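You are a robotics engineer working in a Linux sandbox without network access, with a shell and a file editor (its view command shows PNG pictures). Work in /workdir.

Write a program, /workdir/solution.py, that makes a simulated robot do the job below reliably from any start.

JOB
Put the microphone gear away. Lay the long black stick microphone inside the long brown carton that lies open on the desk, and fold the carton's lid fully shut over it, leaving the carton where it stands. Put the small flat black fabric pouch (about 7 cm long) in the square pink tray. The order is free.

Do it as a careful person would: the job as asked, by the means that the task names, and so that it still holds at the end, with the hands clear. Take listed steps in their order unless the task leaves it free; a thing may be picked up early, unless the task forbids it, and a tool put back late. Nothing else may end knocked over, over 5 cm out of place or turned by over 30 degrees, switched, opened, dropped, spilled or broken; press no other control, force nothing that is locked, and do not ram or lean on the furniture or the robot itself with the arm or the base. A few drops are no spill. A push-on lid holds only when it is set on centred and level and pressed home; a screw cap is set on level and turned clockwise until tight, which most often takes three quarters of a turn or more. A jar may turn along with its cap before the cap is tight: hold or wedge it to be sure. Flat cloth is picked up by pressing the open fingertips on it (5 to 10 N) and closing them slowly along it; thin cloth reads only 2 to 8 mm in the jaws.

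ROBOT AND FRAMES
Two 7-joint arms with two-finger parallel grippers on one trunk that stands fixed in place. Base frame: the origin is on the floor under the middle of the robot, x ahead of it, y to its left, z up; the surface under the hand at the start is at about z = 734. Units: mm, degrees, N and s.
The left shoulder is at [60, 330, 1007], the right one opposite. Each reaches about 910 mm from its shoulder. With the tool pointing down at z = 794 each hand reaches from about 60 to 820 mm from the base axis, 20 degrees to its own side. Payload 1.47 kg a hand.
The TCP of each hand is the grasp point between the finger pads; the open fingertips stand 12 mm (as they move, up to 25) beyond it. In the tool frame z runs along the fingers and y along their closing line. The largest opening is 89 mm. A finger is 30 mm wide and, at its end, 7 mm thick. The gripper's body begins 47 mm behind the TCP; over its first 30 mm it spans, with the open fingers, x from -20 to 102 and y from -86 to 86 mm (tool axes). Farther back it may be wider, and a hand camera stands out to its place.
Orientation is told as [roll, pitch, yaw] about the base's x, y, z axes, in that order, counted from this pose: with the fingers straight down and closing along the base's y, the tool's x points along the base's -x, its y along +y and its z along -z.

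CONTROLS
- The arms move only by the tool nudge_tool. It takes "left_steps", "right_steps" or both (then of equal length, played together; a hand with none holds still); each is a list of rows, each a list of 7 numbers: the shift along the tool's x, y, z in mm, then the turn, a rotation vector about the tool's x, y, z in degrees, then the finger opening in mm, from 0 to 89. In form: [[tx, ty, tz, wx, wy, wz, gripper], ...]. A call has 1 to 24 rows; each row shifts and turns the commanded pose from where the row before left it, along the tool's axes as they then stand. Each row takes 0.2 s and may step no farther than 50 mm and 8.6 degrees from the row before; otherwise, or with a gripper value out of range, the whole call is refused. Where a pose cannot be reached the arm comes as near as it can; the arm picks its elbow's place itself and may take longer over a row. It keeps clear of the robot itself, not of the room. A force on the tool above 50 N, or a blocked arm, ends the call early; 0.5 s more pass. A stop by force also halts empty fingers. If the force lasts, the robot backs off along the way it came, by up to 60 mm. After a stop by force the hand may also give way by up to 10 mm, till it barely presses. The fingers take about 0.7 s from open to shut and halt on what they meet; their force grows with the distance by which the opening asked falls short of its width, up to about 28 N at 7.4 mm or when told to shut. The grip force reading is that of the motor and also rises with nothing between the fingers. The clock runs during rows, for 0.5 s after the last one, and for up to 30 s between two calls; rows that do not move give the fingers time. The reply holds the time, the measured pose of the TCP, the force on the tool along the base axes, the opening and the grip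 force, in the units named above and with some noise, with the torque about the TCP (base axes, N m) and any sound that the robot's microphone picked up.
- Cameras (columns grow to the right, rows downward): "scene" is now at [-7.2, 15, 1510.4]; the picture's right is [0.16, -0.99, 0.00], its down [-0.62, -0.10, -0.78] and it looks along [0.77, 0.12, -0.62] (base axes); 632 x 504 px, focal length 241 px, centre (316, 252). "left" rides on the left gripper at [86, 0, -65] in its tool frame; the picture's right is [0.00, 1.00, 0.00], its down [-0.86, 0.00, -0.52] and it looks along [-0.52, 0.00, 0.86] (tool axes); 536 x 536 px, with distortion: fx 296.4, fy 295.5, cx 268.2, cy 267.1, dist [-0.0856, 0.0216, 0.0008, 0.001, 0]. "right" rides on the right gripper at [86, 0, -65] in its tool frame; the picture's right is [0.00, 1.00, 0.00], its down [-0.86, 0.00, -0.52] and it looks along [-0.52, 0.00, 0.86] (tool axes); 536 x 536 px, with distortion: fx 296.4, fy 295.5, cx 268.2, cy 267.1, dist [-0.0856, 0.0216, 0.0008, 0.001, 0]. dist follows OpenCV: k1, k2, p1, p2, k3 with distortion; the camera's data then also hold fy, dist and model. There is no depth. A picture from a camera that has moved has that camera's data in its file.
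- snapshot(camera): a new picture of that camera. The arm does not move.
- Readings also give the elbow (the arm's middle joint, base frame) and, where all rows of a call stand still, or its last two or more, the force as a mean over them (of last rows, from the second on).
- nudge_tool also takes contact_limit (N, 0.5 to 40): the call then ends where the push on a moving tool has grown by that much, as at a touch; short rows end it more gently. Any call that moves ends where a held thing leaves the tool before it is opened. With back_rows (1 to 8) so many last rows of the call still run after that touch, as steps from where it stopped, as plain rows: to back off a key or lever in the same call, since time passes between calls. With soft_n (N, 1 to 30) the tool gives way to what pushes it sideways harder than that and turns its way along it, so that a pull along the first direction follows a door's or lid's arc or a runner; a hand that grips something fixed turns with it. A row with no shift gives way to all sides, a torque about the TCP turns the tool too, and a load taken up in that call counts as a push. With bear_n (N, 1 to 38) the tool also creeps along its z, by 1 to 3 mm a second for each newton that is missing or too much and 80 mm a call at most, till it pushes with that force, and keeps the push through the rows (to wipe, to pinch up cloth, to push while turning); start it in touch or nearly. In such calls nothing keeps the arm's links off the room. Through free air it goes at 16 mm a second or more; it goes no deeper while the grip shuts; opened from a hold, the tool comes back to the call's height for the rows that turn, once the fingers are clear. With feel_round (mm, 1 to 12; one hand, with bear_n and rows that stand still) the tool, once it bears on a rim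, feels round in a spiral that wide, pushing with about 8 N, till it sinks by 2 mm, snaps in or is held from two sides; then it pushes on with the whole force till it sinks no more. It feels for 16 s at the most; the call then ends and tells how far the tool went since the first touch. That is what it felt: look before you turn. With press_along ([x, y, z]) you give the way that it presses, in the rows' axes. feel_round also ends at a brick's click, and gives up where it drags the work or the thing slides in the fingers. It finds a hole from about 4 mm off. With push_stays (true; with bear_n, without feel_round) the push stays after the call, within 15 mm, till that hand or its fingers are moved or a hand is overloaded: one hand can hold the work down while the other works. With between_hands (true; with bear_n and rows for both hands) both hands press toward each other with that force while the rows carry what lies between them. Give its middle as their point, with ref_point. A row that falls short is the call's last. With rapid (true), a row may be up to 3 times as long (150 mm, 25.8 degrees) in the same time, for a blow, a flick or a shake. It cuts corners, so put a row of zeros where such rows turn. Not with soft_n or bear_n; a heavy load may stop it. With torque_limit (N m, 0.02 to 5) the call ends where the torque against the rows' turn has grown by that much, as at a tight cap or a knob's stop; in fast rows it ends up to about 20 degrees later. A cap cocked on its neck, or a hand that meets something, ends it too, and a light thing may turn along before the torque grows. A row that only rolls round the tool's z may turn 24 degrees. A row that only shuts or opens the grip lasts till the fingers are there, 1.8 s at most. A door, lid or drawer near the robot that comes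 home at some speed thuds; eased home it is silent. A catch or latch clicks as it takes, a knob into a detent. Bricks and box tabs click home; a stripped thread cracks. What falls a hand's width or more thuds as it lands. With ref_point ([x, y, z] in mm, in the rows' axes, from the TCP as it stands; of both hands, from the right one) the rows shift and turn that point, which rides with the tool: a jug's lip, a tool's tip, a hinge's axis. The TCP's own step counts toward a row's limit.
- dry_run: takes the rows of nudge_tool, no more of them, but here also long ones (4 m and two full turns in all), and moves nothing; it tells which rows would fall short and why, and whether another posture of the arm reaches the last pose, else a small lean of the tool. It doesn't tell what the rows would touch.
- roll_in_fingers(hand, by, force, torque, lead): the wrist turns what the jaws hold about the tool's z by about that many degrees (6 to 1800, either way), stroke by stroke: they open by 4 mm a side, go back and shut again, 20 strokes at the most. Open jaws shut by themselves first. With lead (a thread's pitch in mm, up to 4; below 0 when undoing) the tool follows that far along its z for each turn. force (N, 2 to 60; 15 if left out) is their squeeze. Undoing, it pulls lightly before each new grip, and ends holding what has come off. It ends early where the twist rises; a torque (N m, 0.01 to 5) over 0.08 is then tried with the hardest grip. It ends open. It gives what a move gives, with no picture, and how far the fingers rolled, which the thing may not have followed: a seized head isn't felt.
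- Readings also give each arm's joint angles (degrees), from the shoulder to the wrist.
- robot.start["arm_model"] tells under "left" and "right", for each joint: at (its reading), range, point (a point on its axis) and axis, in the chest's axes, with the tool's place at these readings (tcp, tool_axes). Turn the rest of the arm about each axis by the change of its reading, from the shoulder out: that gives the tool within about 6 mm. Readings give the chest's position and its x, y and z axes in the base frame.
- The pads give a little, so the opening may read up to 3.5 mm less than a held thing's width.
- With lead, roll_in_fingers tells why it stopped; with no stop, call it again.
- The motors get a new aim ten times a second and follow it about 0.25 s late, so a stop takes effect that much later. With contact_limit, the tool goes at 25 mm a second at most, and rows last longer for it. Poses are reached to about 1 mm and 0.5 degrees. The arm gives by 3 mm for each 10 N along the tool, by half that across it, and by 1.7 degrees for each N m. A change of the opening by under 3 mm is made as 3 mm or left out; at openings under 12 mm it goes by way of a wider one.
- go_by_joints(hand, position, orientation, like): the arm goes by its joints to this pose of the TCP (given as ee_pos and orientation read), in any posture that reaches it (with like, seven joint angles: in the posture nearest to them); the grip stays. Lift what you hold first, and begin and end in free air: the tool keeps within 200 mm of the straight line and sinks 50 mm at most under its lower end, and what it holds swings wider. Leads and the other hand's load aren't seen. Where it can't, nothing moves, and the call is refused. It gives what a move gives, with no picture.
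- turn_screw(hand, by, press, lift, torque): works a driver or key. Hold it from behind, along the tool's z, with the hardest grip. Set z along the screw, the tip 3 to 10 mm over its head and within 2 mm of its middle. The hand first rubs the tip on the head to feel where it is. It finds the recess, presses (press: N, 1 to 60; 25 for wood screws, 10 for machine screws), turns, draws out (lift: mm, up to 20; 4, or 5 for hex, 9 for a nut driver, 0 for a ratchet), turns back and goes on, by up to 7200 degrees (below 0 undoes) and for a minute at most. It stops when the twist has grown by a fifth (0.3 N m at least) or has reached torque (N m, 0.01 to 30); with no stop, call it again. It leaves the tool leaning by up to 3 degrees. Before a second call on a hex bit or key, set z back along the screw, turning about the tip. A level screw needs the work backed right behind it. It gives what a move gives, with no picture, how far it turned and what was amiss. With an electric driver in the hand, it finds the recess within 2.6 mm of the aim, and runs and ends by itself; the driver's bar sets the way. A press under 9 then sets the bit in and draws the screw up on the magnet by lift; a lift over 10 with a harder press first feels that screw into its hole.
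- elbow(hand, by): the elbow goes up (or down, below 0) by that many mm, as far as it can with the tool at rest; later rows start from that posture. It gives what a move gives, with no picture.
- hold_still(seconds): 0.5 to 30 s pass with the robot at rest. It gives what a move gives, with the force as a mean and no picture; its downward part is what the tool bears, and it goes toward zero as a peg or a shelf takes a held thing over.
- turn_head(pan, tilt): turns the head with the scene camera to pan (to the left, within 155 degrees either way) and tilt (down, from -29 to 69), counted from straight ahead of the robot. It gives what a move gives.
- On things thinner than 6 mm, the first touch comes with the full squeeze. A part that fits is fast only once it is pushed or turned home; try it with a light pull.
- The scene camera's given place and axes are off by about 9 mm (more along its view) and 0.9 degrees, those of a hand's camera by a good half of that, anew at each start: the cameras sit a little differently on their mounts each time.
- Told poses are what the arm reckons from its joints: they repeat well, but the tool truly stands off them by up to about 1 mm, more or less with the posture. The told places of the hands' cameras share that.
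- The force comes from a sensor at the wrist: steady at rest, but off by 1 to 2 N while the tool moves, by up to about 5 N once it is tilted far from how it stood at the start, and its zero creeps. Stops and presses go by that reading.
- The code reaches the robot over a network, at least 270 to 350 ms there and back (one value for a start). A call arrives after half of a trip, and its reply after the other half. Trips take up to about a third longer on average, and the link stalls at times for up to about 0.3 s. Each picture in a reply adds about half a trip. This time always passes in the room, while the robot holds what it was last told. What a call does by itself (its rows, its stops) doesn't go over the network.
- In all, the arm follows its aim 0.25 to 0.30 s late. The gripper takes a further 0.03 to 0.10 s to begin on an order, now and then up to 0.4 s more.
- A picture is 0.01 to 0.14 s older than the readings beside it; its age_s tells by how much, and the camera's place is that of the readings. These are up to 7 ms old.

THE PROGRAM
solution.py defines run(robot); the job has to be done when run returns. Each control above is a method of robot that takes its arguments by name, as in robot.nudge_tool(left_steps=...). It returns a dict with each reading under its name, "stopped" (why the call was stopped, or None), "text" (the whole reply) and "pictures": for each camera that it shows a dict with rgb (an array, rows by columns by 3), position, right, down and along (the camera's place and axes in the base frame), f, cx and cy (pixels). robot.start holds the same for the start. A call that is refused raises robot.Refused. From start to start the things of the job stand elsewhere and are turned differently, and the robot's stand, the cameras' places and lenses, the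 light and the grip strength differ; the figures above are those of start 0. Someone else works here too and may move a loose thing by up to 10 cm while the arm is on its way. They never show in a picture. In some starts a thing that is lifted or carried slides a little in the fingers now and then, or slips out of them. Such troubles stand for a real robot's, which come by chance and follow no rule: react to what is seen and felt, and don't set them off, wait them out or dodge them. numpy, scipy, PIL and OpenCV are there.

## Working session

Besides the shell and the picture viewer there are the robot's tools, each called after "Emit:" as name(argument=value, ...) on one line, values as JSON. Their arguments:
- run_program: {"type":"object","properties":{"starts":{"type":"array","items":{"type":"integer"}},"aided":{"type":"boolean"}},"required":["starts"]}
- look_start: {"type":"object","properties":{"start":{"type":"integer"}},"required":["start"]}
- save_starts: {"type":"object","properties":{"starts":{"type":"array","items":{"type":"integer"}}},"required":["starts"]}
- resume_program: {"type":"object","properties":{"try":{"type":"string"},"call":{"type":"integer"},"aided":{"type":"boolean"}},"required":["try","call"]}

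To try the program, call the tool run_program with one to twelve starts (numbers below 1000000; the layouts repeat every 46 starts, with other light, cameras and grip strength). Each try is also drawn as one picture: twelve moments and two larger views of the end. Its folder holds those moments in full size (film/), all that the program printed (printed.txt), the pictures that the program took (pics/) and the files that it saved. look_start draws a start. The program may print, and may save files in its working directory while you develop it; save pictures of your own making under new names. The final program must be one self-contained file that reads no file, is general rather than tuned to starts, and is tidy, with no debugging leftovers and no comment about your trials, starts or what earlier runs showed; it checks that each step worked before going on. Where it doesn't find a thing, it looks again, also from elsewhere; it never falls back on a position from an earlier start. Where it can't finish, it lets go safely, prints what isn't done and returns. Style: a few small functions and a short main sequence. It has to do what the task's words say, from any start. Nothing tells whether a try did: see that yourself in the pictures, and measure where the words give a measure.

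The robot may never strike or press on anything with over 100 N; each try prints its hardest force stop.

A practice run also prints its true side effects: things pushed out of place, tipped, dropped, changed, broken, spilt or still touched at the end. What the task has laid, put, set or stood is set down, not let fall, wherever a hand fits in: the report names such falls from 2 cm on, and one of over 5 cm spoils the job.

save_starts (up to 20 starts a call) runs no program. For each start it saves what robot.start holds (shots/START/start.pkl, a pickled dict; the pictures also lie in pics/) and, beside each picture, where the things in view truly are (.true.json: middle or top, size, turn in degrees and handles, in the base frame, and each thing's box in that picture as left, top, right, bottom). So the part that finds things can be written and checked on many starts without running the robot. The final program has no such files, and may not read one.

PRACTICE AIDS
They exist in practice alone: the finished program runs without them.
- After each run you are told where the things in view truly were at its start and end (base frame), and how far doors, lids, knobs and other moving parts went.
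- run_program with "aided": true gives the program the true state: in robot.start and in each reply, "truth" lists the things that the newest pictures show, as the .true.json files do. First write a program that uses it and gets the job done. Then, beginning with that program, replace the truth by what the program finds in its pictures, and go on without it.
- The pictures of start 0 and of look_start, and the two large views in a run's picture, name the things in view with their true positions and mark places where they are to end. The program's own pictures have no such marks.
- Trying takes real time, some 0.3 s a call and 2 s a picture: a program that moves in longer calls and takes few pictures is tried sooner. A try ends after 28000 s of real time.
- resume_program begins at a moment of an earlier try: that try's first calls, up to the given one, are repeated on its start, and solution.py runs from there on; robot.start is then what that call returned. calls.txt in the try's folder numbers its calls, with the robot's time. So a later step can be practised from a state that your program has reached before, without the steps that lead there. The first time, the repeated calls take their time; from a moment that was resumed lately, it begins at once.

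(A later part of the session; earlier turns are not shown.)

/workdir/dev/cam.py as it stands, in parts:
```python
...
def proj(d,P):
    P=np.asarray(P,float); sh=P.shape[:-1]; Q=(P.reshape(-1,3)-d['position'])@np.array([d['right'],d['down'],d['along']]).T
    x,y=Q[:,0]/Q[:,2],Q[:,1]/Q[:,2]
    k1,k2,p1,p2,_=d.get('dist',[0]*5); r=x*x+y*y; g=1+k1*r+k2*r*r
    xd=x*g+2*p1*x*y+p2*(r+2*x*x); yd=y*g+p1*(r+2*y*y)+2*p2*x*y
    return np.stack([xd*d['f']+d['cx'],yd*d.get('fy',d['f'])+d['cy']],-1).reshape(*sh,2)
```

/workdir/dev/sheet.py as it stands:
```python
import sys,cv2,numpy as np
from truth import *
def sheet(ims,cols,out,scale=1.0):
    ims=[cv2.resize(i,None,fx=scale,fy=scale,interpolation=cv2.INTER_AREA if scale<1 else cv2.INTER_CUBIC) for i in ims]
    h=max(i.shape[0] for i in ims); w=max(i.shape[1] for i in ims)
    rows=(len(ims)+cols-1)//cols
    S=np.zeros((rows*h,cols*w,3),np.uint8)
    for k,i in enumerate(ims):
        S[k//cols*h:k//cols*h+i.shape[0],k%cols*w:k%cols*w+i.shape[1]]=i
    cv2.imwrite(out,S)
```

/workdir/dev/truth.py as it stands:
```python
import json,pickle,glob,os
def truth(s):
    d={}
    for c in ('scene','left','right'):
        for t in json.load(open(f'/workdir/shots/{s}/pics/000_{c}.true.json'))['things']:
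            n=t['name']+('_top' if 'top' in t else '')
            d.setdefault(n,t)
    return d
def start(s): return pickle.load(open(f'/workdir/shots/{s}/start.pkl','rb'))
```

View /workdir/dev/a.png

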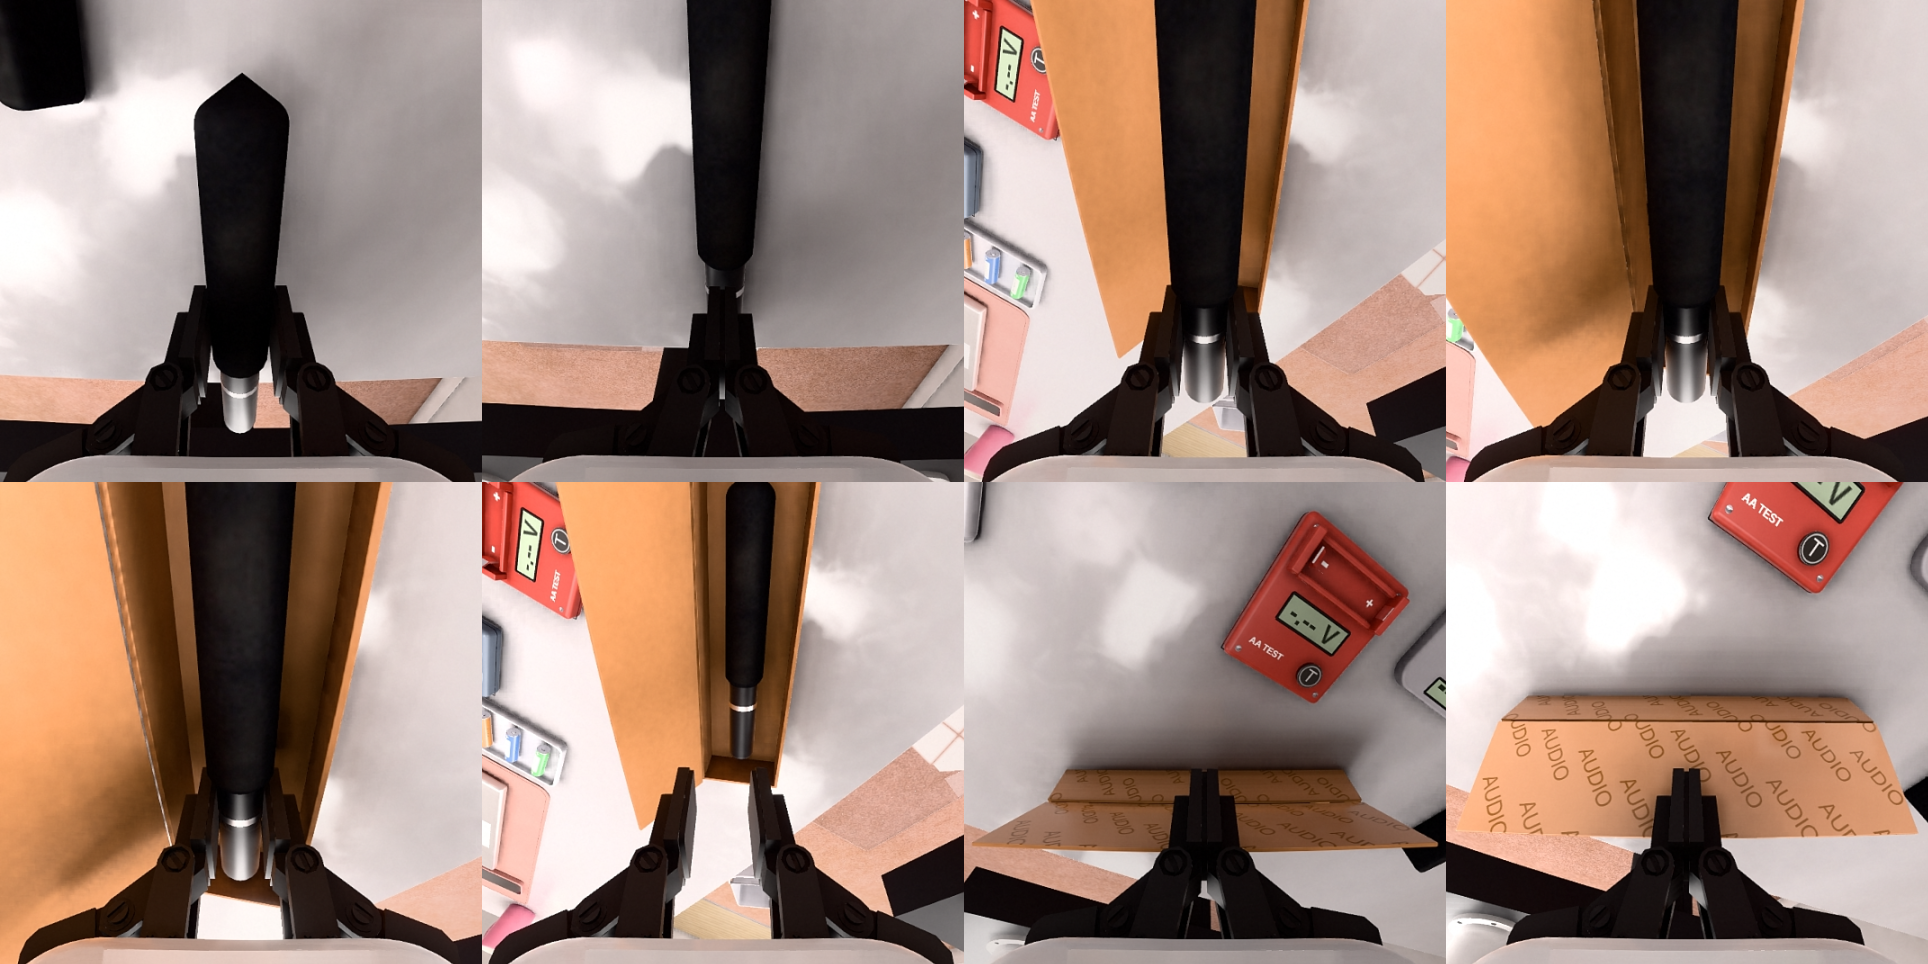

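```bash
cd /workdir/dev
python3 - <<'E'
from sheet import *; from cam import *
def box(l,w,z0,z1): return np.array([[x*l/2,y*w/2,z] for x in(-1,1) for y in(-1,1) for z in(z0,z1)])
def place(P,t):
    a=np.radians(t['yaw']); R=np.array([[np.cos(a),-np.sin(a),0],[np.sin(a),np.cos(a),0],[0,0,1]]); return P@R.T+[*t['centre'][:2],734]
def sil(d,parts,er):
    m=np.zeros(d['rgb'].shape[:2],np.uint8)
    for P in parts: cv2.fillConvexPoly(m,cv2.convexHull(proj(d,P).astype(np.int32)),1)
    m[315:]=0
    return cv2.erode(m,np.ones((er,er)))>0
lid=np.array([[x,34+r*.5,38+r*.866] for x in(-123,123) for r in(0,68)])
for s in range(0,50,2):
    st=start(s); T=truth(s); d=st['pictures']['left']; e=st['pictures']['right']
    def stats(d,m):
        im=cv2.GaussianBlur(d['rgb'],(0,0),1).astype(np.float32)
        X,Y=np.meshgrid(np.arange(480,640,10),np.arange(-300,400,10)); uv=proj(d,np.stack([X,Y,0*X+734],-1)).reshape(-1,2).astype(int); uv=uv[(uv>0).all(1)&(uv<[535,320]).all(1)]
        w=np.median(im[uv[:,1],uv[:,0]],0)
        h=cv2.cvtColor(im/w,cv2.COLOR_RGB2HSV)[m]
        if len(h)<20: return '-'
        h[:,0]=(h[:,0]+180)%360-180
        q=np.percentile(h,[3,50,97],axis=0)
        return 'H%s S%s V%s'%(q[:,0].round().astype(int),(q[:,1]*100).astype(int),(q[:,2]*100).astype(int)),w
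    c=T['brown microphone carton']
    a=stats(d,sil(d,[place(box(246,68,0,35),c),place(lid,c)],13))
    m=np.zeros((536,536),bool); m[20:60,20:60]=1
    b=stats(d,m)
    k=stats(e,sil(e,[place(box(190,22,10,20),T['shotgun microphone'])],7))
    print(s,a[1].astype(int) if a!='-' else '','C',a[0],'| floor',b[0],'| mic',k[0].split('S')[-1])
E
```

```text
0 [197 189 193] C H[28 29 31] S[60 65 83] V[46 69 80] | floor H[21 22 23] S[34 37 42] V[75 84 91] | mic [ 1  9 26] V[ 6 17 70]
2 [178 175 174] C H[28 29 31] S[61 67 84] V[46 78 92] | floor H[16 19 21] S[33 38 43] V[66 73 79] | mic [ 1 15 58] V[ 2 11 58]
4 [203 187 185] C H[28 29 30] S[40 57 81] V[ 55  94 113] | floor H[19 20 21] S[32 35 39] V[74 80 87] | mic [ 1  6 14] V[ 9 17 64]
6 [231 197 152] C H[25 31 33] S[15 42 88] V[ 46  87 110] | floor H[-12   4  12] S[15 19 26] V[72 81 90] | mic [ 4 21 67] V[ 12  19 134]
8  C - | floor H[19 21 23] S[30 35 40] V[75 81 89] | mic [12 31 42] V[ 6 10 16]
10 [226 220 223] C H[27 28 30] S[53 61 77] V[47 74 88] | floor H[17 19 21] S[29 34 43] V[56 61 66] | mic [ 1 11 30] V[ 9 16 70]
12 [190 197 200] C H[28 29 30] S[59 63 76] V[53 79 95] | floor H[19 20 22] S[34 38 43] V[74 80 87] | mic [ 0  4 11] V[ 9 13 69]
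14 [182 178 181] C H[26 28 29] S[30 40 77] V[ 65 120 139] | floor H[17 19 22] S[42 50 60] V[47 52 58] | mic [10 40 61] V[ 7 13 33]
16 [213 174 127] C H[-94  16  32] S[ 8 19 63] V[ 55 114 122] | floor H[-138  -60  -34] S[10 12 37] V[ 63  72 166] | mic [ 1  9 18] V[12 20 88]
18 [212 204 210] C H[28 29 30] S[50 54 78] V[ 48  94 107] | floor H[20 21 23] S[38 44 48] V[49 53 59] | mic [ 2 30 65] V[ 2  7 49]
20 [254 246 238] C H[28 29 30] S[55 58 68] V[ 57  86 100] | floor H[17 18 21] S[33 37 44] V[53 57 61] | mic [ 2 14 28] V[ 8 13 56]
22 [248 215 225] C H[33 34 37] S[46 51 83] V[ 48  85 102] | floor H[24 27 29] S[28 32 38] V[59 63 71] | mic [ 7 18 44] V[ 7 18 56]
24 [198 200 209] C H[27 27 28] S[53 60 70] V[59 76 91] | floor H[16 18 20] S[30 34 38] V[70 75 82] | mic [ 6 30 52] V[13 19 64]
26 [209 186 185] C H[27 28 29] S[57 61 79] V[46 77 98] | floor H[20 21 23] S[33 37 41] V[ 88  98 106] | mic [ 3 11 30] V[ 5 14 46]
28 [244 200 196] C H[33 35 50] S[23 44 60] V[ 60  93 104] | floor H[25 27 29] S[23 27 34] V[55 64 72] | mic [ 1  9 20] V[10 15 65]
30 [210 205 214] C H[27 27 28] S[56 62 79] V[47 79 87] | floor H[19 20 21] S[38 41 44] V[76 82 88] | mic [ 3 27 38] V[ 9 14 43]
32 [172 166 160] C H[25 29 31] S[31 71 84] V[ 46  76 136] | floor H[15 17 19] S[26 30 34] V[80 89 99] | mic [ 5 20 28] V[ 5 14 40]
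34 [160 152 154] C H[28 29 30] S[63 68 78] V[60 82 89] | floor H[16 18 20] S[27 30 35] V[ 88  98 108] | mic [ 0  6 24] V[  9  28 100]
36 [148 136 138] C H[28 30 32] S[36 75 92] V[ 40  68 171] | floor H[17 19 22] S[35 41 49] V[67 79 91] | mic [ 5 26 66] V[ 2 11 50]
38 [166 157 150] C H[25 30 31] S[36 74 83] V[ 56  82 151] | floor H[15 17 19] S[29 33 36] V[ 88  96 104] | mic [ 1  7 44] V[ 5 18 96]
40 [158 154 160] C H[27 28 30] S[57 65 81] V[55 77 89] | floor H[19 21 23] S[34 39 42] V[77 83 90] | mic [ 1 16 52] V[ 5 11 82]
42 [159 152 153] C H[28 29 30] S[67 72 86] V[51 76 84] | floor H[16 17 18] S[30 33 37] V[81 88 94] | mic [ 1 11 36] V[ 6 16 76]
44 [141 127 124] C H[30 32 33] S[37 61 87] V[ 56  92 131] | floor H[16 18 22] S[28 33 40] V[64 69 75] | mic [ 3 18 38] V[10 14 40]
46 [222 214 216] C H[27 28 29] S[53 56 74] V[58 89 97] | floor H[18 19 20] S[32 34 38] V[73 77 81] | mic [ 1  8 19] V[10 16 66]
48 [172 166 167] C H[28 29 30] S[68 72 83] V[48 69 86] | floor H[19 21 22] S[34 39 44] V[79 87 96] | mic [ 2 17 34] V[12 21 91]
```

```bash
cd /workdir/dev; python3 - <<'E'
from sheet import *
ims=[start(s)['pictures']['left']['rgb'][:400,:,::-1].copy() for s in (14,16,28,36,44,22,32,38)]
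ims+=[start(s)['pictures']['right']['rgb'][:400,:,::-1].copy() for s in (14,16,28,36)]
sheet(ims,4,'a.png',.85)
E
```

```text
(no output)
```

View /workdir/dev/a.png

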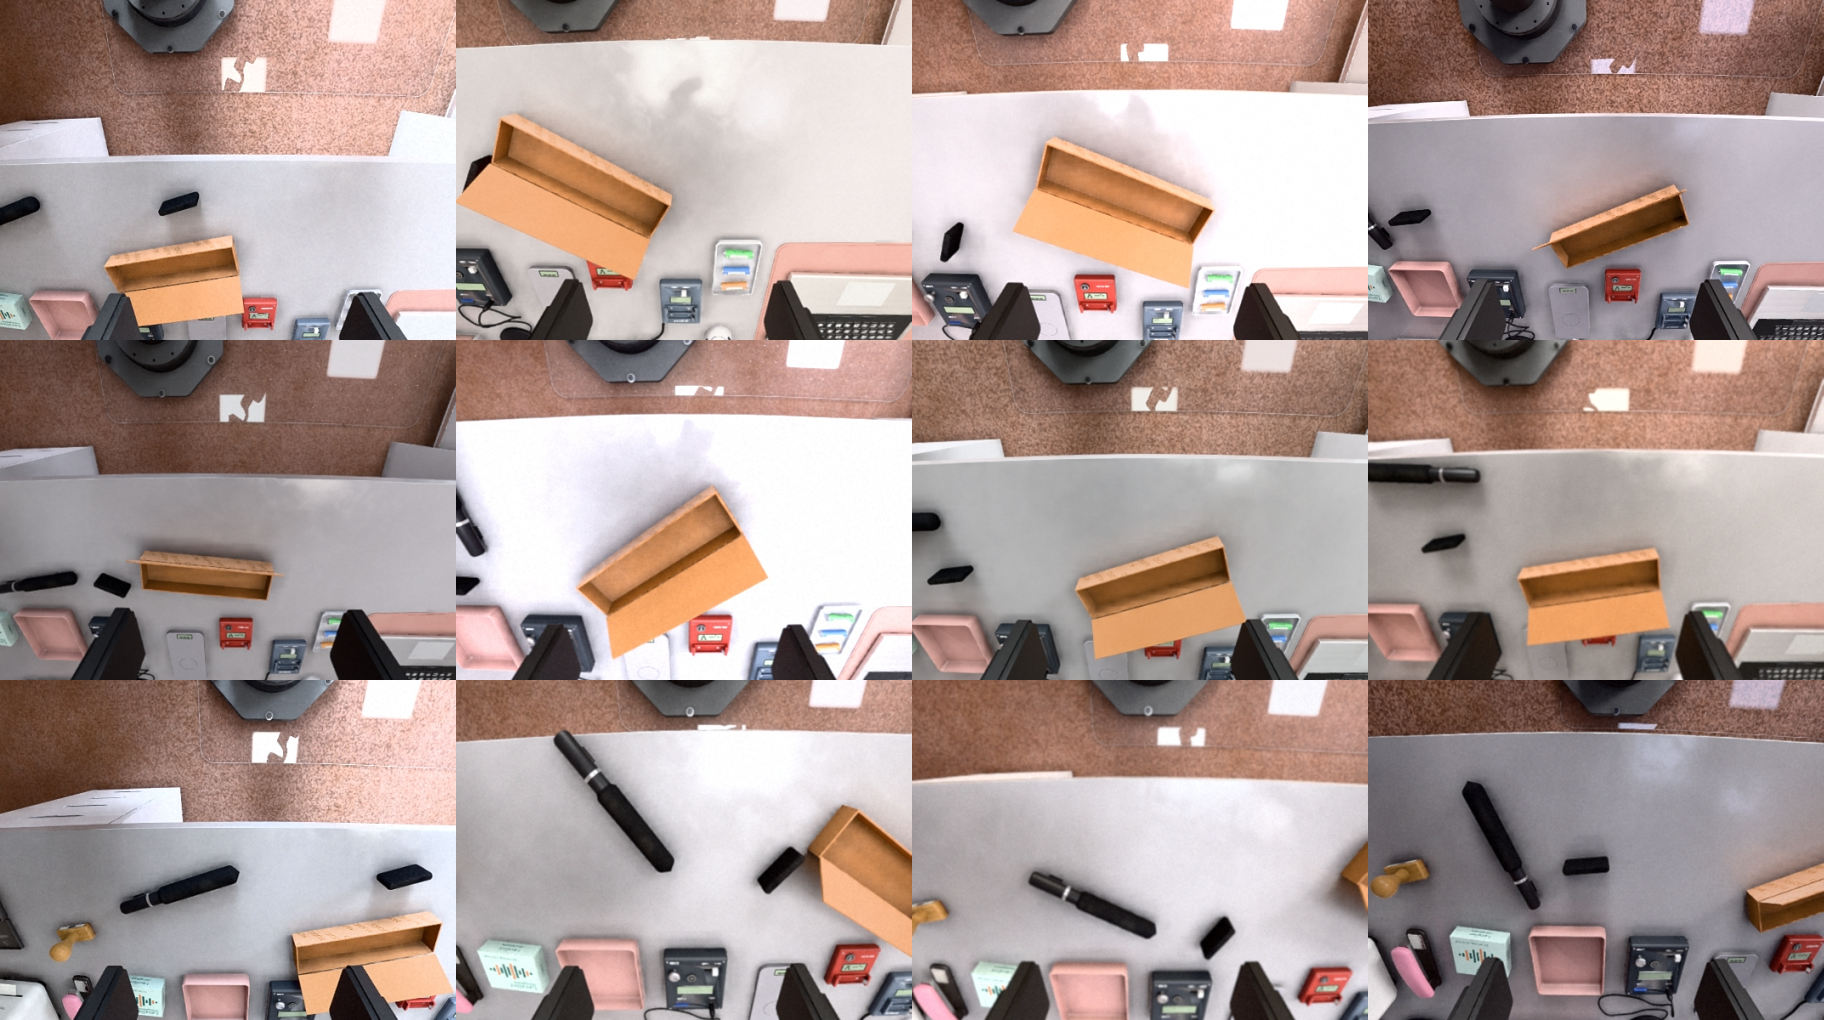

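```bash
cd /workdir/dev; python3 - <<'E'
from sheet import *; from cam import *
def box(x0,x1,y0,y1,z0,z1): return np.array([[x,y,z] for x in(x0,x1) for y in(y0,y1) for z in(z0,z1)],float)
from scipy.spatial.transform import Rotation as Rot
DOWN=np.diag([-1.,1,-1])
ims=[]
for s,c in ((0,'left'),(2,'right'),(4,'right'),(16,'left'),(9,'left'),(36,'right')):
    st=start(s); d=st['pictures'][c]
    R=Rot.from_euler('xyz',st[c+'_orientation'],degrees=True).as_matrix()@DOWN; p=np.array(st[c+'_ee_pos'])
    print(s,c,d['f'],d['fy'],d['cx'],d['cy'],d['dist'],R.T@(d['position']-p),R.T@d['along'])
    im=cv2.resize((255*(d['rgb'][270:500,:,::-1]/255.)**.6).astype(np.uint8),None,fx=1.75,fy=1.75,interpolation=cv2.INTER_CUBIC)
    for sg in(-1,1):
        for B in (box(-15,15,44.4*sg,51*sg,-27,12),box(-15,15,44.4*sg,57.4*sg,-27,2)):
            uv=(proj(d,B@R.T+p)-[0,270]+.5)*1.75-.5
            cv2.polylines(im,[cv2.convexHull(uv.astype(np.int32))],1,(0,255,0))
    ims.append(im)
sheet(ims,2,'a.png')
E
```

```text
0 left 296.4 295.5 268.2 267.1 [-0.0856  0.0216  0.0008  0.001   0.    ] [ 85.3  -0.8 -65.1] [-5.172e-01 -7.000e-04  8.559e-01]
2 right 296.4 295.5 268.2 267.1 [-0.0856  0.0216  0.0008  0.001   0.    ] [ 8.64126599e+01  4.93778574e-02 -6.43492795e+01] [-5.17695396e-01 -2.99059670e-04  8.55597755e-01]
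4 right 296.4 295.5 268.2 267.1 [-0.0856  0.0216  0.0008  0.001   0.    ] [ 86.1  -0.3 -64.1] [-5.181e-01 -5.000e-04  8.553e-01]
16 left 296.4 295.5 268.2 267.1 [-0.0856  0.0216  0.0008  0.001   0.    ] [ 85.89864744  -0.84992264 -63.9       ] [-5.17201656e-01 -4.97314037e-04  8.55800000e-01]
9 left 296.4 295.5 268.2 267.1 [-0.0856  0.0216  0.0008  0.001   0.    ] [ 87.    1.  -65.2] [-0.5169 -0.0016  0.8561]
36 right 296.4 295.5 268.2 267.1 [-0.0856  0.0216  0.0008  0.001   0.    ] [ 8.65882094e+01  4.86797261e-02 -6.42512227e+01] [-0.51690582  0.00100478  0.85600347]
```

View /workdir/dev/a.png

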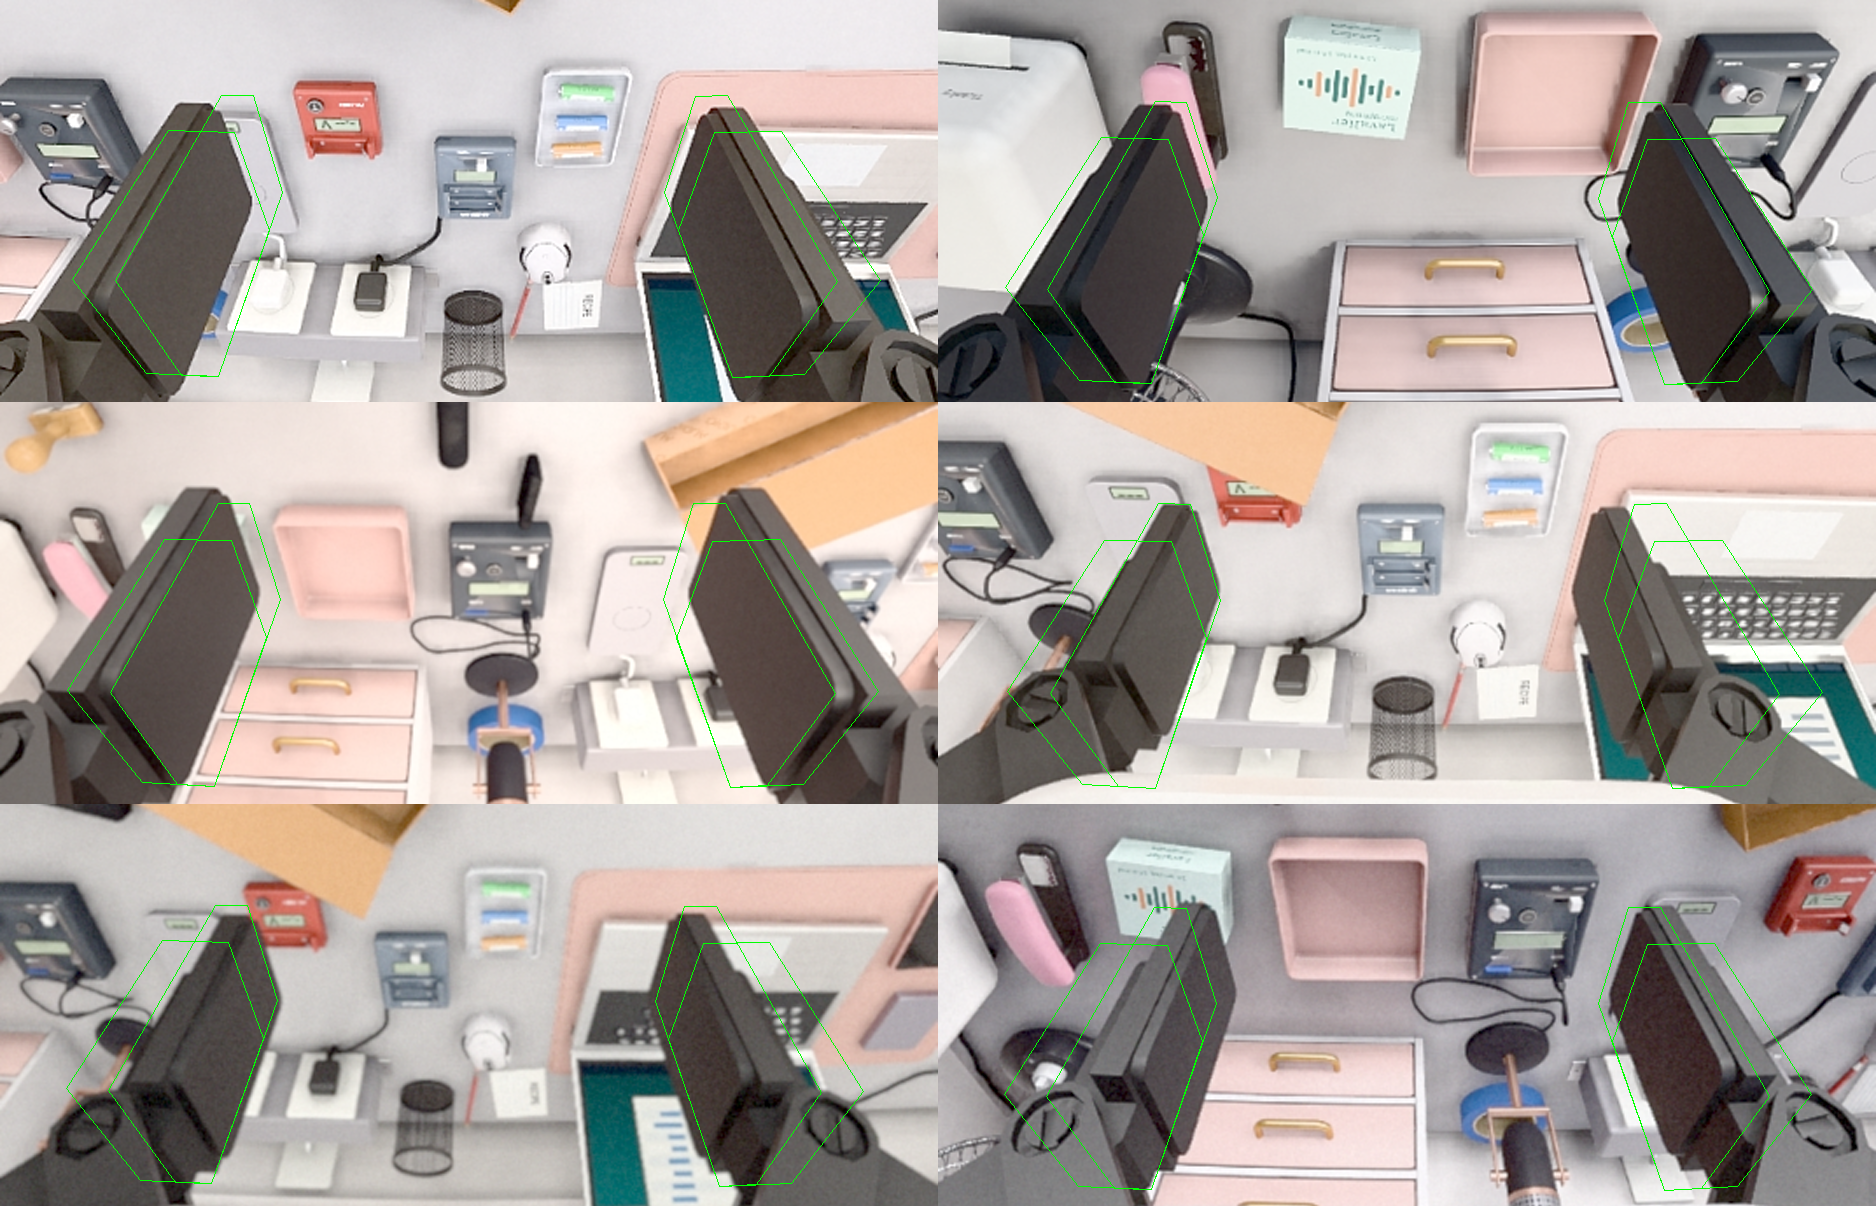

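```bash
cd /workdir/dev; cat > p1_base.py <<'E'
"""Lay the stick microphone in its carton, shut the lid, and put the pouch in the pink tray.

A pose is (x, y, z, roll, pitch, yaw) in mm and degrees. A thing's frame has its x along its
length and its z up. A hand's frame has its origin at the TCP, its z pointing back up the
fingers, its y along their closing line and the camera on its -x side.
"""
from collections import namedtuple
from itertools import product

import cv2
import numpy as np
from scipy.optimize import minimize
from scipy.spatial.transform import Rotation

DESK = 734.0
TRAVEL = DESK + 150          # TCP height at which the hand and its load pass over the open lid
TIP = 25.0                   # how far nearly shut fingertips stand beyond the TCP
HINGE = (34.0, 20.0)         # y and z of the lid's hinge in the carton's frame
SIDES = {"left": 1, "right": -1}

Thing = namedtuple("Thing", "name pose lid", defaults=[0.0])


class Trouble(Exception):
    """A step did not come out as planned."""


# ---------------------------------------------------------------- geometry

def frame(x=0, y=0, z=0, roll=0, pitch=0, yaw=0):
    matrix = np.eye(4)
    matrix[:3, :3] = Rotation.from_euler("xyz", [roll, pitch, yaw], degrees=True).as_matrix()
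    matrix[:3, 3] = x, y, z
    return matrix


def pose_of(matrix):
    return np.r_[matrix[:3, 3], Rotation.from_matrix(matrix[:3, :3]).as_euler("xyz", degrees=True)]


def moved(matrix, points):
    return points @ matrix[:3, :3].T + matrix[:3, 3]


def wrap(angle):
    return (angle + 180) % 360 - 180


def box(x, y, z, spacing=np.inf):
    """Points that fill the box with these (low, high) spans; by default only its corners."""
    spans = [np.linspace(low, high, 2 + int(abs(high - low) / spacing)) for low, high in (x, y, z)]
    return np.array(list(product(*spans)))


def rod(*sections):
    """Points on a round body along x, from its (x, radius) sections."""
    turns = np.radians(np.arange(0, 360, 22.5))
    return np.array([[x, r * np.cos(t), r * np.sin(t)] for x, r in sections for t in turns])


def raised(matrix, height):
    """The hand's frame drawn back along its fingers until the TCP is at this height."""
    return matrix @ frame(z=max(height - matrix[2, 3], 20) / matrix[2, 2])
E
cat > p2_hand.py <<'E'


# ---------------------------------------------------------------- the hands

class Hand:
    def __init__(self, robot, side):
        self.robot, self.side = robot, side
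        self.shoulder = np.array([60.0, 330.0 * SIDES[side], 1007.0])
        self.camera_shift = np.zeros(3)
        self.read(robot.start)
        self.jaws = self.opening

    def read(self, reply):
        self.pose = np.r_[reply[self.side + "_ee_pos"], reply[self.side + "_orientation"]]
        self.frame = frame(*self.pose)
        self.opening = reply[self.side + "_opening"]
        return reply["stopped"]

    def bearing(self, pose):
        """The yaw that leaves the last wrist joint in the middle of its range at this place."""
        return 180 + np.degrees(np.arctan2(*(pose[:2] - self.shoulder[:2])[::-1]))

    def twist(self, pose):
        return wrap(pose[5] - self.bearing(pose))

    def strain(self, target):
        """How awkward it is to come down to this frame from travel height; inf if out of reach."""
        for at in (target, raised(target, TRAVEL)):
            flange = at[:3, 3] + 247 * at[:3, 2] - self.shoulder
            along = flange @ at[:3, 2]
            if np.hypot(along, np.sqrt(flange @ flange - along ** 2) - 76) > 622:
                return np.inf
        twist = abs(self.twist(pose_of(target)))
        return (twist / 80) ** 2 if twist < 135 else np.inf

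    def nudge(self, rows, **limits):
        for first in range(0, len(rows), 24):
            steps = {self.side + "_steps": rows[first:first + 24]}
            if self.read(self.robot.nudge_tool(**steps, **limits)):
                return False
        return True

    def glide(self, *targets, step=30, **limits):
        """Go straight through these frames, turning the way the wrist allows; False if stopped."""
        rows, start = [], self.pose
        for end in map(pose_of, targets):
            way = end - start
            way[5] = self.twist(end) - self.twist(start) + self.bearing(end) - self.bearing(start)
            count = 1 + int(max(np.linalg.norm(way[:3]) / step, np.abs(way[3:]).sum() / 7))
            frames = [frame(*(start + way * k / count)) for k in range(count + 1)]
            for before, after in zip(frames, frames[1:]):
                change = np.linalg.inv(before) @ after
                turn = Rotation.from_matrix(change[:3, :3]).as_rotvec(degrees=True)
                rows.append([*(np.r_[change[:3, 3], turn] * ([-1, 1, -1] * 2)).tolist(), self.jaws])
            start = end
        return self.nudge(rows, **limits)

    def go(self, *targets, step=30):
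        """Glide through free air, and check that the hand arrived."""
        if not self.glide(*targets, step=step):
            raise Trouble(f"the {self.side} hand was stopped on its way")
        if np.linalg.norm(self.pose[:3] - targets[-1][:3, 3]) > 8:
            raise Trouble(f"the {self.side} hand fell short")

    def feel(self, target):
        """Go slowly toward the frame till something is touched; returns the distance left."""
        self.glide(target, step=4, contact_limit=4)
        return np.linalg.norm(self.pose[:3] - target[:3, 3])

    def swing(self, *pose):
        """Go to a high pose by the joints, ending with the elbow up and the wrist untwisted."""
        self.read(self.robot.go_by_joints(hand=self.side, position=list(pose[:3]),
                                          orientation=list(pose[3:]), like=[0, 0, 0, 100, 0, 90, 0]))

    def grip(self, opening):
        self.jaws = float(np.clip(opening, 0, 89))
        self.nudge([[0, 0, 0, 0, 0, 0, self.jaws]])

    def rise(self):
        if self.pose[2] < TRAVEL - 5:
            self.glide(raised(self.frame, TRAVEL), step=12)

    def park(self):
        self.rise()
        self.swing(300, 470 * SIDES[self.side], 1030, 0, 0, 180)

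    def look(self):
        return View(self.robot.snapshot(camera=self.side)["pictures"][self.side], self)
E
cat > e4.py <<'E'


import pickle, os
LOG = []
def truths(reply):
    return {t["name"]: t for t in reply["truth"] if "centre" in t}
TR = {}
class View:
    def __init__(self, picture, hand): pass
def look(hand, tag):
    r = hand.robot.snapshot(camera=hand.side); p = r["pictures"][hand.side]; p["rgb"]
    TR.update(truths(r))
    LOG.append(dict(tag=tag, side=hand.side, pose=hand.pose, opening=hand.opening, pic={k: p[k] for k in p.keys()}, truth=dict(TR)))
    pickle.dump(LOG, open("log.pkl", "wb"))
def true(name):
    t = TR[{"mic": "shotgun microphone", "carton": "brown microphone carton", "pouch": "black microphone pouch", "tray": "pink tray"}[name]]
    return np.r_[t["centre"], 0, 0, t["yaw"] + (90 if name in ("pouch", "tray") else 0)]
def survey(hands, tag):
    for h in hands:
        h.swing(350, 220 * SIDES[h.side], 1070, 0, 31, 180); h.grip(89); look(h, tag)
        h.go(frame(600, 170 * SIDES[h.side], 1030, 0, 31, 180)); look(h, tag)
        h.park()
def show(name):
    t = TR[{"mic": "shotgun microphone", "carton": "brown microphone carton", "pouch": "black microphone pouch"}[name]]
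    return t["centre"], t["yaw"], t["tilt"]
def run(robot):
    hands = [Hand(robot, s) for s in SIDES]
    TR.update(truths(robot.start))
    for h in hands:
        p = robot.start["pictures"][h.side]; p["rgb"]
        LOG.append(dict(tag="start", side=h.side, pose=h.pose, opening=h.opening, pic={k: p[k] for k in p.keys()}, truth=dict(TR)))
    for h in hands[::-1]: h.park()
    survey(hands, "survey")
    out = []
    try:
        job(hands, out)
    except Trouble as e:
        out.append("TROUBLE %s" % e)
        for h in hands:
            look(h, "trouble"); h.rise(); h.park()
        survey(hands, "after"); out.append(str((show("mic"), show("pouch"), show("carton"))))
    open("out.txt", "w").write("\n".join(out))
def job(hands, out):
    def goals(c): return [frame(*c) @ frame(0, 2.5, 0, 9) @ frame(yaw=f) for f in (0, 180)]
    G = [frame(s, 0, 16, yaw=f) for s, f in ((8, 180), (-8, 0))]
    cost, h, g, k = min(((h.strain(frame(*true("mic")) @ g) + h.strain(goals(true("carton"))[k] @ g), h, g, k) for h in hands for g in G for k in (0, 1)), key=lambda a: a[0])
    if cost < 99:
        h.jaws = 42.
        for _ in range(3):
            m = true("mic"); T = frame(*m) @ g
            h.go(raised(T, TRAVEL)); look(h, "mic")
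            if np.abs(true("mic") - m).max() < 2: break
            out.append("mic moved %s" % (true("mic") - m))
        h.go(raised(T, DESK + 100)); look(h, "miclow"); out.append("mic %s" % (show("mic"),))
        left = h.feel(T); h.grip(0); out.append("pick left %.1f op %.1f" % (left, h.opening))
        h.go(raised(T, TRAVEL), step=15); look(h, "held"); out.append("lifted %s %s %s" % (h.opening, h.pose, show("mic")))
        for _ in range(3):
            c = true("carton"); T = goals(c)[k] @ g
            h.go(raised(T, TRAVEL) @ frame(-40)); look(h, "carton")
            if np.abs(true("carton") - c).max() < 2: break
            out.append("carton moved %s" % (true("carton") - c))
        h.go(raised(T, DESK + 100)); look(h, "cartonlow"); out.append("over %s %s %s %s" % (h.opening, h.pose, show("mic"), show("carton")))
        left = h.feel(T @ frame(z=-3)); look(h, "down"); out.append("down left %.1f %s %s %s" % (left, h.pose, show("mic"), show("carton")))
        h.grip(h.opening + 4); h.rise(); look(h, "laid"); out.append("laid %s %s lid %s" % (show("mic"), show("carton"), TR["brown microphone carton lid"]["now"]))
        h.park()
        C = frame(*true("carton"))
        def path(f, s):
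            return [C @ frame(s, HINGE[0] - 52 * np.cos(t) + 15 * np.sin(t), HINGE[1] + 52 * np.sin(t) + TIP, yaw=f) for t in np.radians(np.arange(140, 5, -10))]
        cost, h, f, s = min(((max(h.strain(p) for p in path(f, s)) + abs(s) / 30, h, f, s) for h in hands for f in (90, -90) for s in (0, -30, 30, -60, 60)), key=lambda a: a[0])
        out.append("lid cost %.1f" % cost)
        P = path(f, s); h.jaws = 0.
        p0 = frame(*(C[:3, 1] * 15)) @ P[0]
        h.go(raised(p0, TRAVEL)); look(h, "lid"); out.append("behind %.1f" % h.feel(p0))
        h.go(*P, step=4)
        left = h.feel(P[-1] @ frame(z=-14)); out.append("press %s %s" % (h.pose, left))
        h.rise(); look(h, "shut"); h.park()
    else:
        out.append("mic needs relay")
    h = hands[1]
    G = [frame(0, 0, 6, 0, 0, f) @ frame(pitch=12) @ frame(z=12) for f in (0, 180)]
    cost, g = min(((h.strain(frame(*true("pouch")) @ g), g) for g in G), key=lambda a: a[0])
    if cost < 99:
        h.jaws = 32.
        for _ in range(3):
            m = true("pouch"); T = frame(*m) @ g
            h.go(raised(T, TRAVEL)); look(h, "pouch")
            if np.abs(true("pouch") - m).max() < 2: break
            out.append("pouch moved %s" % (true("pouch") - m))
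        h.go(raised(T, DESK + 100)); look(h, "pouchlow"); out.append("pouch %s" % (show("pouch"),))
        left = h.feel(T); h.grip(0); out.append("pick left %.1f op %.1f" % (left, h.opening))
        h.go(raised(T, TRAVEL), step=15); look(h, "heldpouch"); out.append("lifted %s %s %s" % (h.opening, h.pose, show("pouch")))
        for _ in range(3):
            c = true("tray"); T = frame(c[0] - 20, c[1], DESK + 23, yaw=180) @ G[0]
            h.go(raised(T, TRAVEL)); look(h, "tray")
            if np.abs(true("tray") - c).max() < 2: break
            out.append("tray moved %s" % (true("tray") - c))
        h.go(raised(T, DESK + 100))
        left = h.feel(T @ frame(z=-3)); out.append("down left %.1f strain %.1f" % (left, h.strain(T)))
        h.grip(h.opening + 12); h.rise(); look(h, "put"); out.append("put %s" % (show("pouch"),)); h.park()
    else:
        out.append("pouch needs relay")
E
cat p1_base.py p2_hand.py e4.py > ../solution.py
```

```text
(no output)
```

Emit:
run_program(starts=[0,2,4], aided=true)

```text
start 0: the program ran to its end; ended at 58 s after 30 calls; force stops 0; side effects: none; picture: runs/007_start0/film.png
truly, at the start (base frame, mm): shotgun microphone middle [594.0, -107.0, 748.0], turned 1.0 degrees; brown microphone carton middle [556.0, 337.0, 752.0], turned 60.0 degrees; black microphone pouch middle [613.0, -177.0, 754.0], turned -15.0 degrees; pink tray top [800.0, -170.0, 737.0], turned -90.0 degrees; brown microphone carton lid middle [513.0, 362.0, 802.0], turned to 120.0 degrees (shut 0.0, open 170.0); gain dial middle [772.0, -44.0, 775.0], turned to 120.0 degrees (shut 0.0, open 240.0); recorder power switch middle [770.0, 22.0, 768.0], slid to 0.0 (shut 0.0, open 12.0); record key middle [786.0,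 -16.0, 766.0], slid to -0.0 (shut 0.0, open 2.0); rechargeable battery middle [747.0, 500.0, 745.0], turned -94.0 degrees; tester key middle [758.0, 253.0, 754.0], slid to -0.0 (shut 0.0, open 2.0); rechargeable battery middle [785.0, 500.0, 745.0], turned -90.0 degrees; voice recorder middle [810.0, -10.0, 749.0], turned -90.0 degrees; battery dish middle [785.0, 500.0, 740.0], turned -90.0 degrees; battery tester middle [785.0, 270.0, 748.0], turned -90.0 degrees; battery charger switch middle [830.0, 406.0, 758.0], slid to 0.0 (shut 0.0, open 12.0); pink tray middle [800.0, -170.0, 749.0], turned -90.0 degrees
truly, at the end (base frame, mm): shotgun microphone middle [594.0, -107.0, 748.0], turned 1.0 degrees; brown microphone carton middle [556.0, 337.0, 752.0], turned 60.0 degrees; black microphone pouch middle [779.0, -169.0, 758.0], turned -90.0 degrees; pink tray top [801.0, -170.0, 737.0], turned -90.0 degrees; brown microphone carton lid middle [513.0, 362.0, 802.0], turned to 120.0 degrees (shut 0.0, open 170.0); ink pad middle [590.0, -600.0, 742.0], turned -90.0 degrees; rubber stamp middle [620.0, -420.0, 773.0], turned -80.0 degrees
truly, parts that move: brown microphone carton lid turns from 0 (shut) to 170 (open) degrees: 120 at the start, 120 to 120 on the way, 120 at the end; gain dial turns from 0 (shut) to 240 (open) degrees: 120 at the start, 120 to 120 on the way, 120 at the end; recorder power switch slides from 0 (shut) to 12 (open) mm: 0 at the start, 0 to 0 on the way, 0 at the end; record key slides from 0 (shut) to 2 (open) mm: -0 at the start, -0 to -0 on the way, -0 at the end; tester key slides from 0 (shut) to 2 (open) mm: -0 at the start, -0 to -0 on the way, -0 at the end; battery charger switch slides from 0 (shut) to 12 (open)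 mm: 0 at the start, 0 to 0 on the way, 0 at the end; spare microphone box lid turns from 0 (shut) to 170 (open) degrees: -0 at the start, -0 to -0 on the way, -0 at the end; stapler arm turns from 0 (shut) to 9 (open) degrees: -0 at the start, -0 to -0 on the way, -0 at the end

start 2: the program ran to its end; ended at 89 s after 41 calls; force stops 0; side effects: none; picture: runs/007_start2/film.png
truly, at the start (base frame, mm): shotgun microphone middle [458.0, -232.0, 748.0], turned 30.0 degrees; brown microphone carton middle [469.0, 17.0, 752.0], turned 98.0 degrees; black microphone pouch middle [609.0, 94.0, 754.0], turned 42.0 degrees; pink tray top [750.0, -170.0, 737.0], turned -90.0 degrees; brown microphone carton lid middle [419.0, 10.0, 802.0], turned to 120.0 degrees (shut 0.0, open 170.0); rubber stamp middle [570.0, -420.0, 773.0], turned -80.0 degrees; spare microphone box lid middle [730.0, -330.0, 763.0], turned to -0.0 degrees (shut 0.0, open 170.0); spare lavalier microphone box middle [730.0, -330.0, 748.0], turned -98.0 degrees; pink tray middle [750.0, -170.0, 749.0], turned -90.0 degrees; stapler arm middle [761.0, -460.0, 775.0], turned to -0.0 degrees (shut 0.0, open 9.0); gain dial middle [722.0, -44.0, 775.0], turned to 120.0 degrees (shut 0.0, open 240.0); stapler middle [760.0, -460.0, 750.0], turned -5.0 degrees; record key middle [736.0, -16.0, 766.0], slid to -0.0 (shut 0.0, open 2.0); ink pad middle [540.0, -600.0, 742.0], turned -90.0 degrees; tester key middle [708.0, 253.0, 754.0], slid to -0.0 (shut 0.0, open 2.0); recorder power switch middle [720.0, 22.0, 768.0], slid to 0.0 (shut 0.0, open 12.0)
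truly, at the end (base frame, mm): shotgun microphone middle [465.0, 17.0, 752.0], turned 98.0 degrees; brown microphone carton middle [469.0, 17.0, 752.0], turned 98.0 degrees; black microphone pouch middle [609.0, 94.0, 754.0], turned 42.0 degrees; pink tray top [750.0, -170.0, 737.0], turned -90.0 degrees; brown microphone carton lid middle [469.0, 17.0, 771.0], turned to -0.0 degrees (shut 0.0, open 170.0); rubber stamp middle [570.0, -420.0, 773.0], turned -80.0 degrees; ink pad middle [540.0, -600.0, 742.0], turned -90.0 degrees
truly, parts that move: brown microphone carton lid turns from 0 (shut) to 170 (open) degrees: 120 at the start, -0 to 120.2 on the way, -0 at the end; spare microphone box lid turns from 0 (shut) to 170 (open) degrees: -0 at the start, -0 to -0 on the way, -0 at the end; stapler arm turns from 0 (shut) to 9 (open) degrees: -0 at the start, -0 to -0 on the way, -0 at the end; gain dial turns from 0 (shut) to 240 (open) degrees: 120 at the start, 120 to 120 on the way, 120 at the end; record key slides from 0 (shut) to 2 (open) mm: -0 at the start, -0 to -0 on the way, -0 at the end; tester key slides from 0 (shut) to 2 (open) mm: -0 at the start, -0 to -0 on the way, -0 at the end; recorder power switch slides from 0 (shut) to 12 (open) mm: 0 at the start, 0 to 0 on the way, 0 at the end; battery charger switch slides from 0 (shut) to 12 (open) mm: 0 at the start, 0 to 0 on the way, 0 at the end

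start 4: the program ran to its end; ended at 116 s after 57 calls; force stops 0; side effects: none; picture: runs/007_start4/film.png
truly, at the start (base frame, mm): shotgun microphone middle [518.0, -55.0, 748.0], turned 0.0 degrees; brown microphone carton middle [563.0, 245.0, 752.0], turned -60.0 degrees; black microphone pouch middle [641.0, 15.0, 754.0], turned 82.0 degrees; pink tray top [750.0, -170.0, 737.0], turned -90.0 degrees; brown microphone carton lid middle [606.0, 270.0, 802.0], turned to 120.0 degrees (shut 0.0, open 170.0); gain dial middle [722.0, -44.0, 775.0], turned to 120.0 degrees (shut 0.0, open 240.0); recorder power switch middle [720.0, 22.0, 768.0], slid to 0.0 (shut 0.0, open 12.0)
truly, at the end (base frame, mm): brown microphone carton middle [562.0, 245.0, 752.0], turned -60.0 degrees; black microphone pouch middle [729.0, -169.0, 758.0], turned 90.0 degrees; pink tray top [751.0, -170.0, 737.0], turned -90.0 degrees; brown microphone carton lid middle [562.0, 245.0, 771.0], turned to -0.0 degrees (shut 0.0, open 170.0); rubber stamp middle [570.0, -420.0, 773.0], turned -80.0 degrees; ink pad middle [540.0, -600.0, 742.0], turned -90.0 degrees
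truly, parts that move: brown microphone carton lid turns from 0 (shut) to 170 (open) degrees: 120 at the start, -0 to 120.2 on the way, -0 at the end; gain dial turns from 0 (shut) to 240 (open) degrees: 120 at the start, 120 to 120 on the way, 120 at the end; recorder power switch slides from 0 (shut) to 12 (open) mm: 0 at the start, 0 to 0 on the way, 0 at the end; tester key slides from 0 (shut) to 2 (open) mm: -0 at the start, -0 to -0 on the way, -0 at the end; record key slides from 0 (shut) to 2 (open) mm: -0 at the start, -0 to -0 on the way, -0 at the end; spare microphone box lid turns from 0 (shut) to 170 (open) degrees: -0 at the start, -0 to -0 on the way, -0 at the end; stapler arm turns from 0 (shut) to 9 (open) degrees: -0 at the start, -0 to -0 on the way, -0 at the end; battery charger switch slides from 0 (shut) to 12 (open) mm: 0 at the start, 0 to 0 on the way, 0 at the end
```

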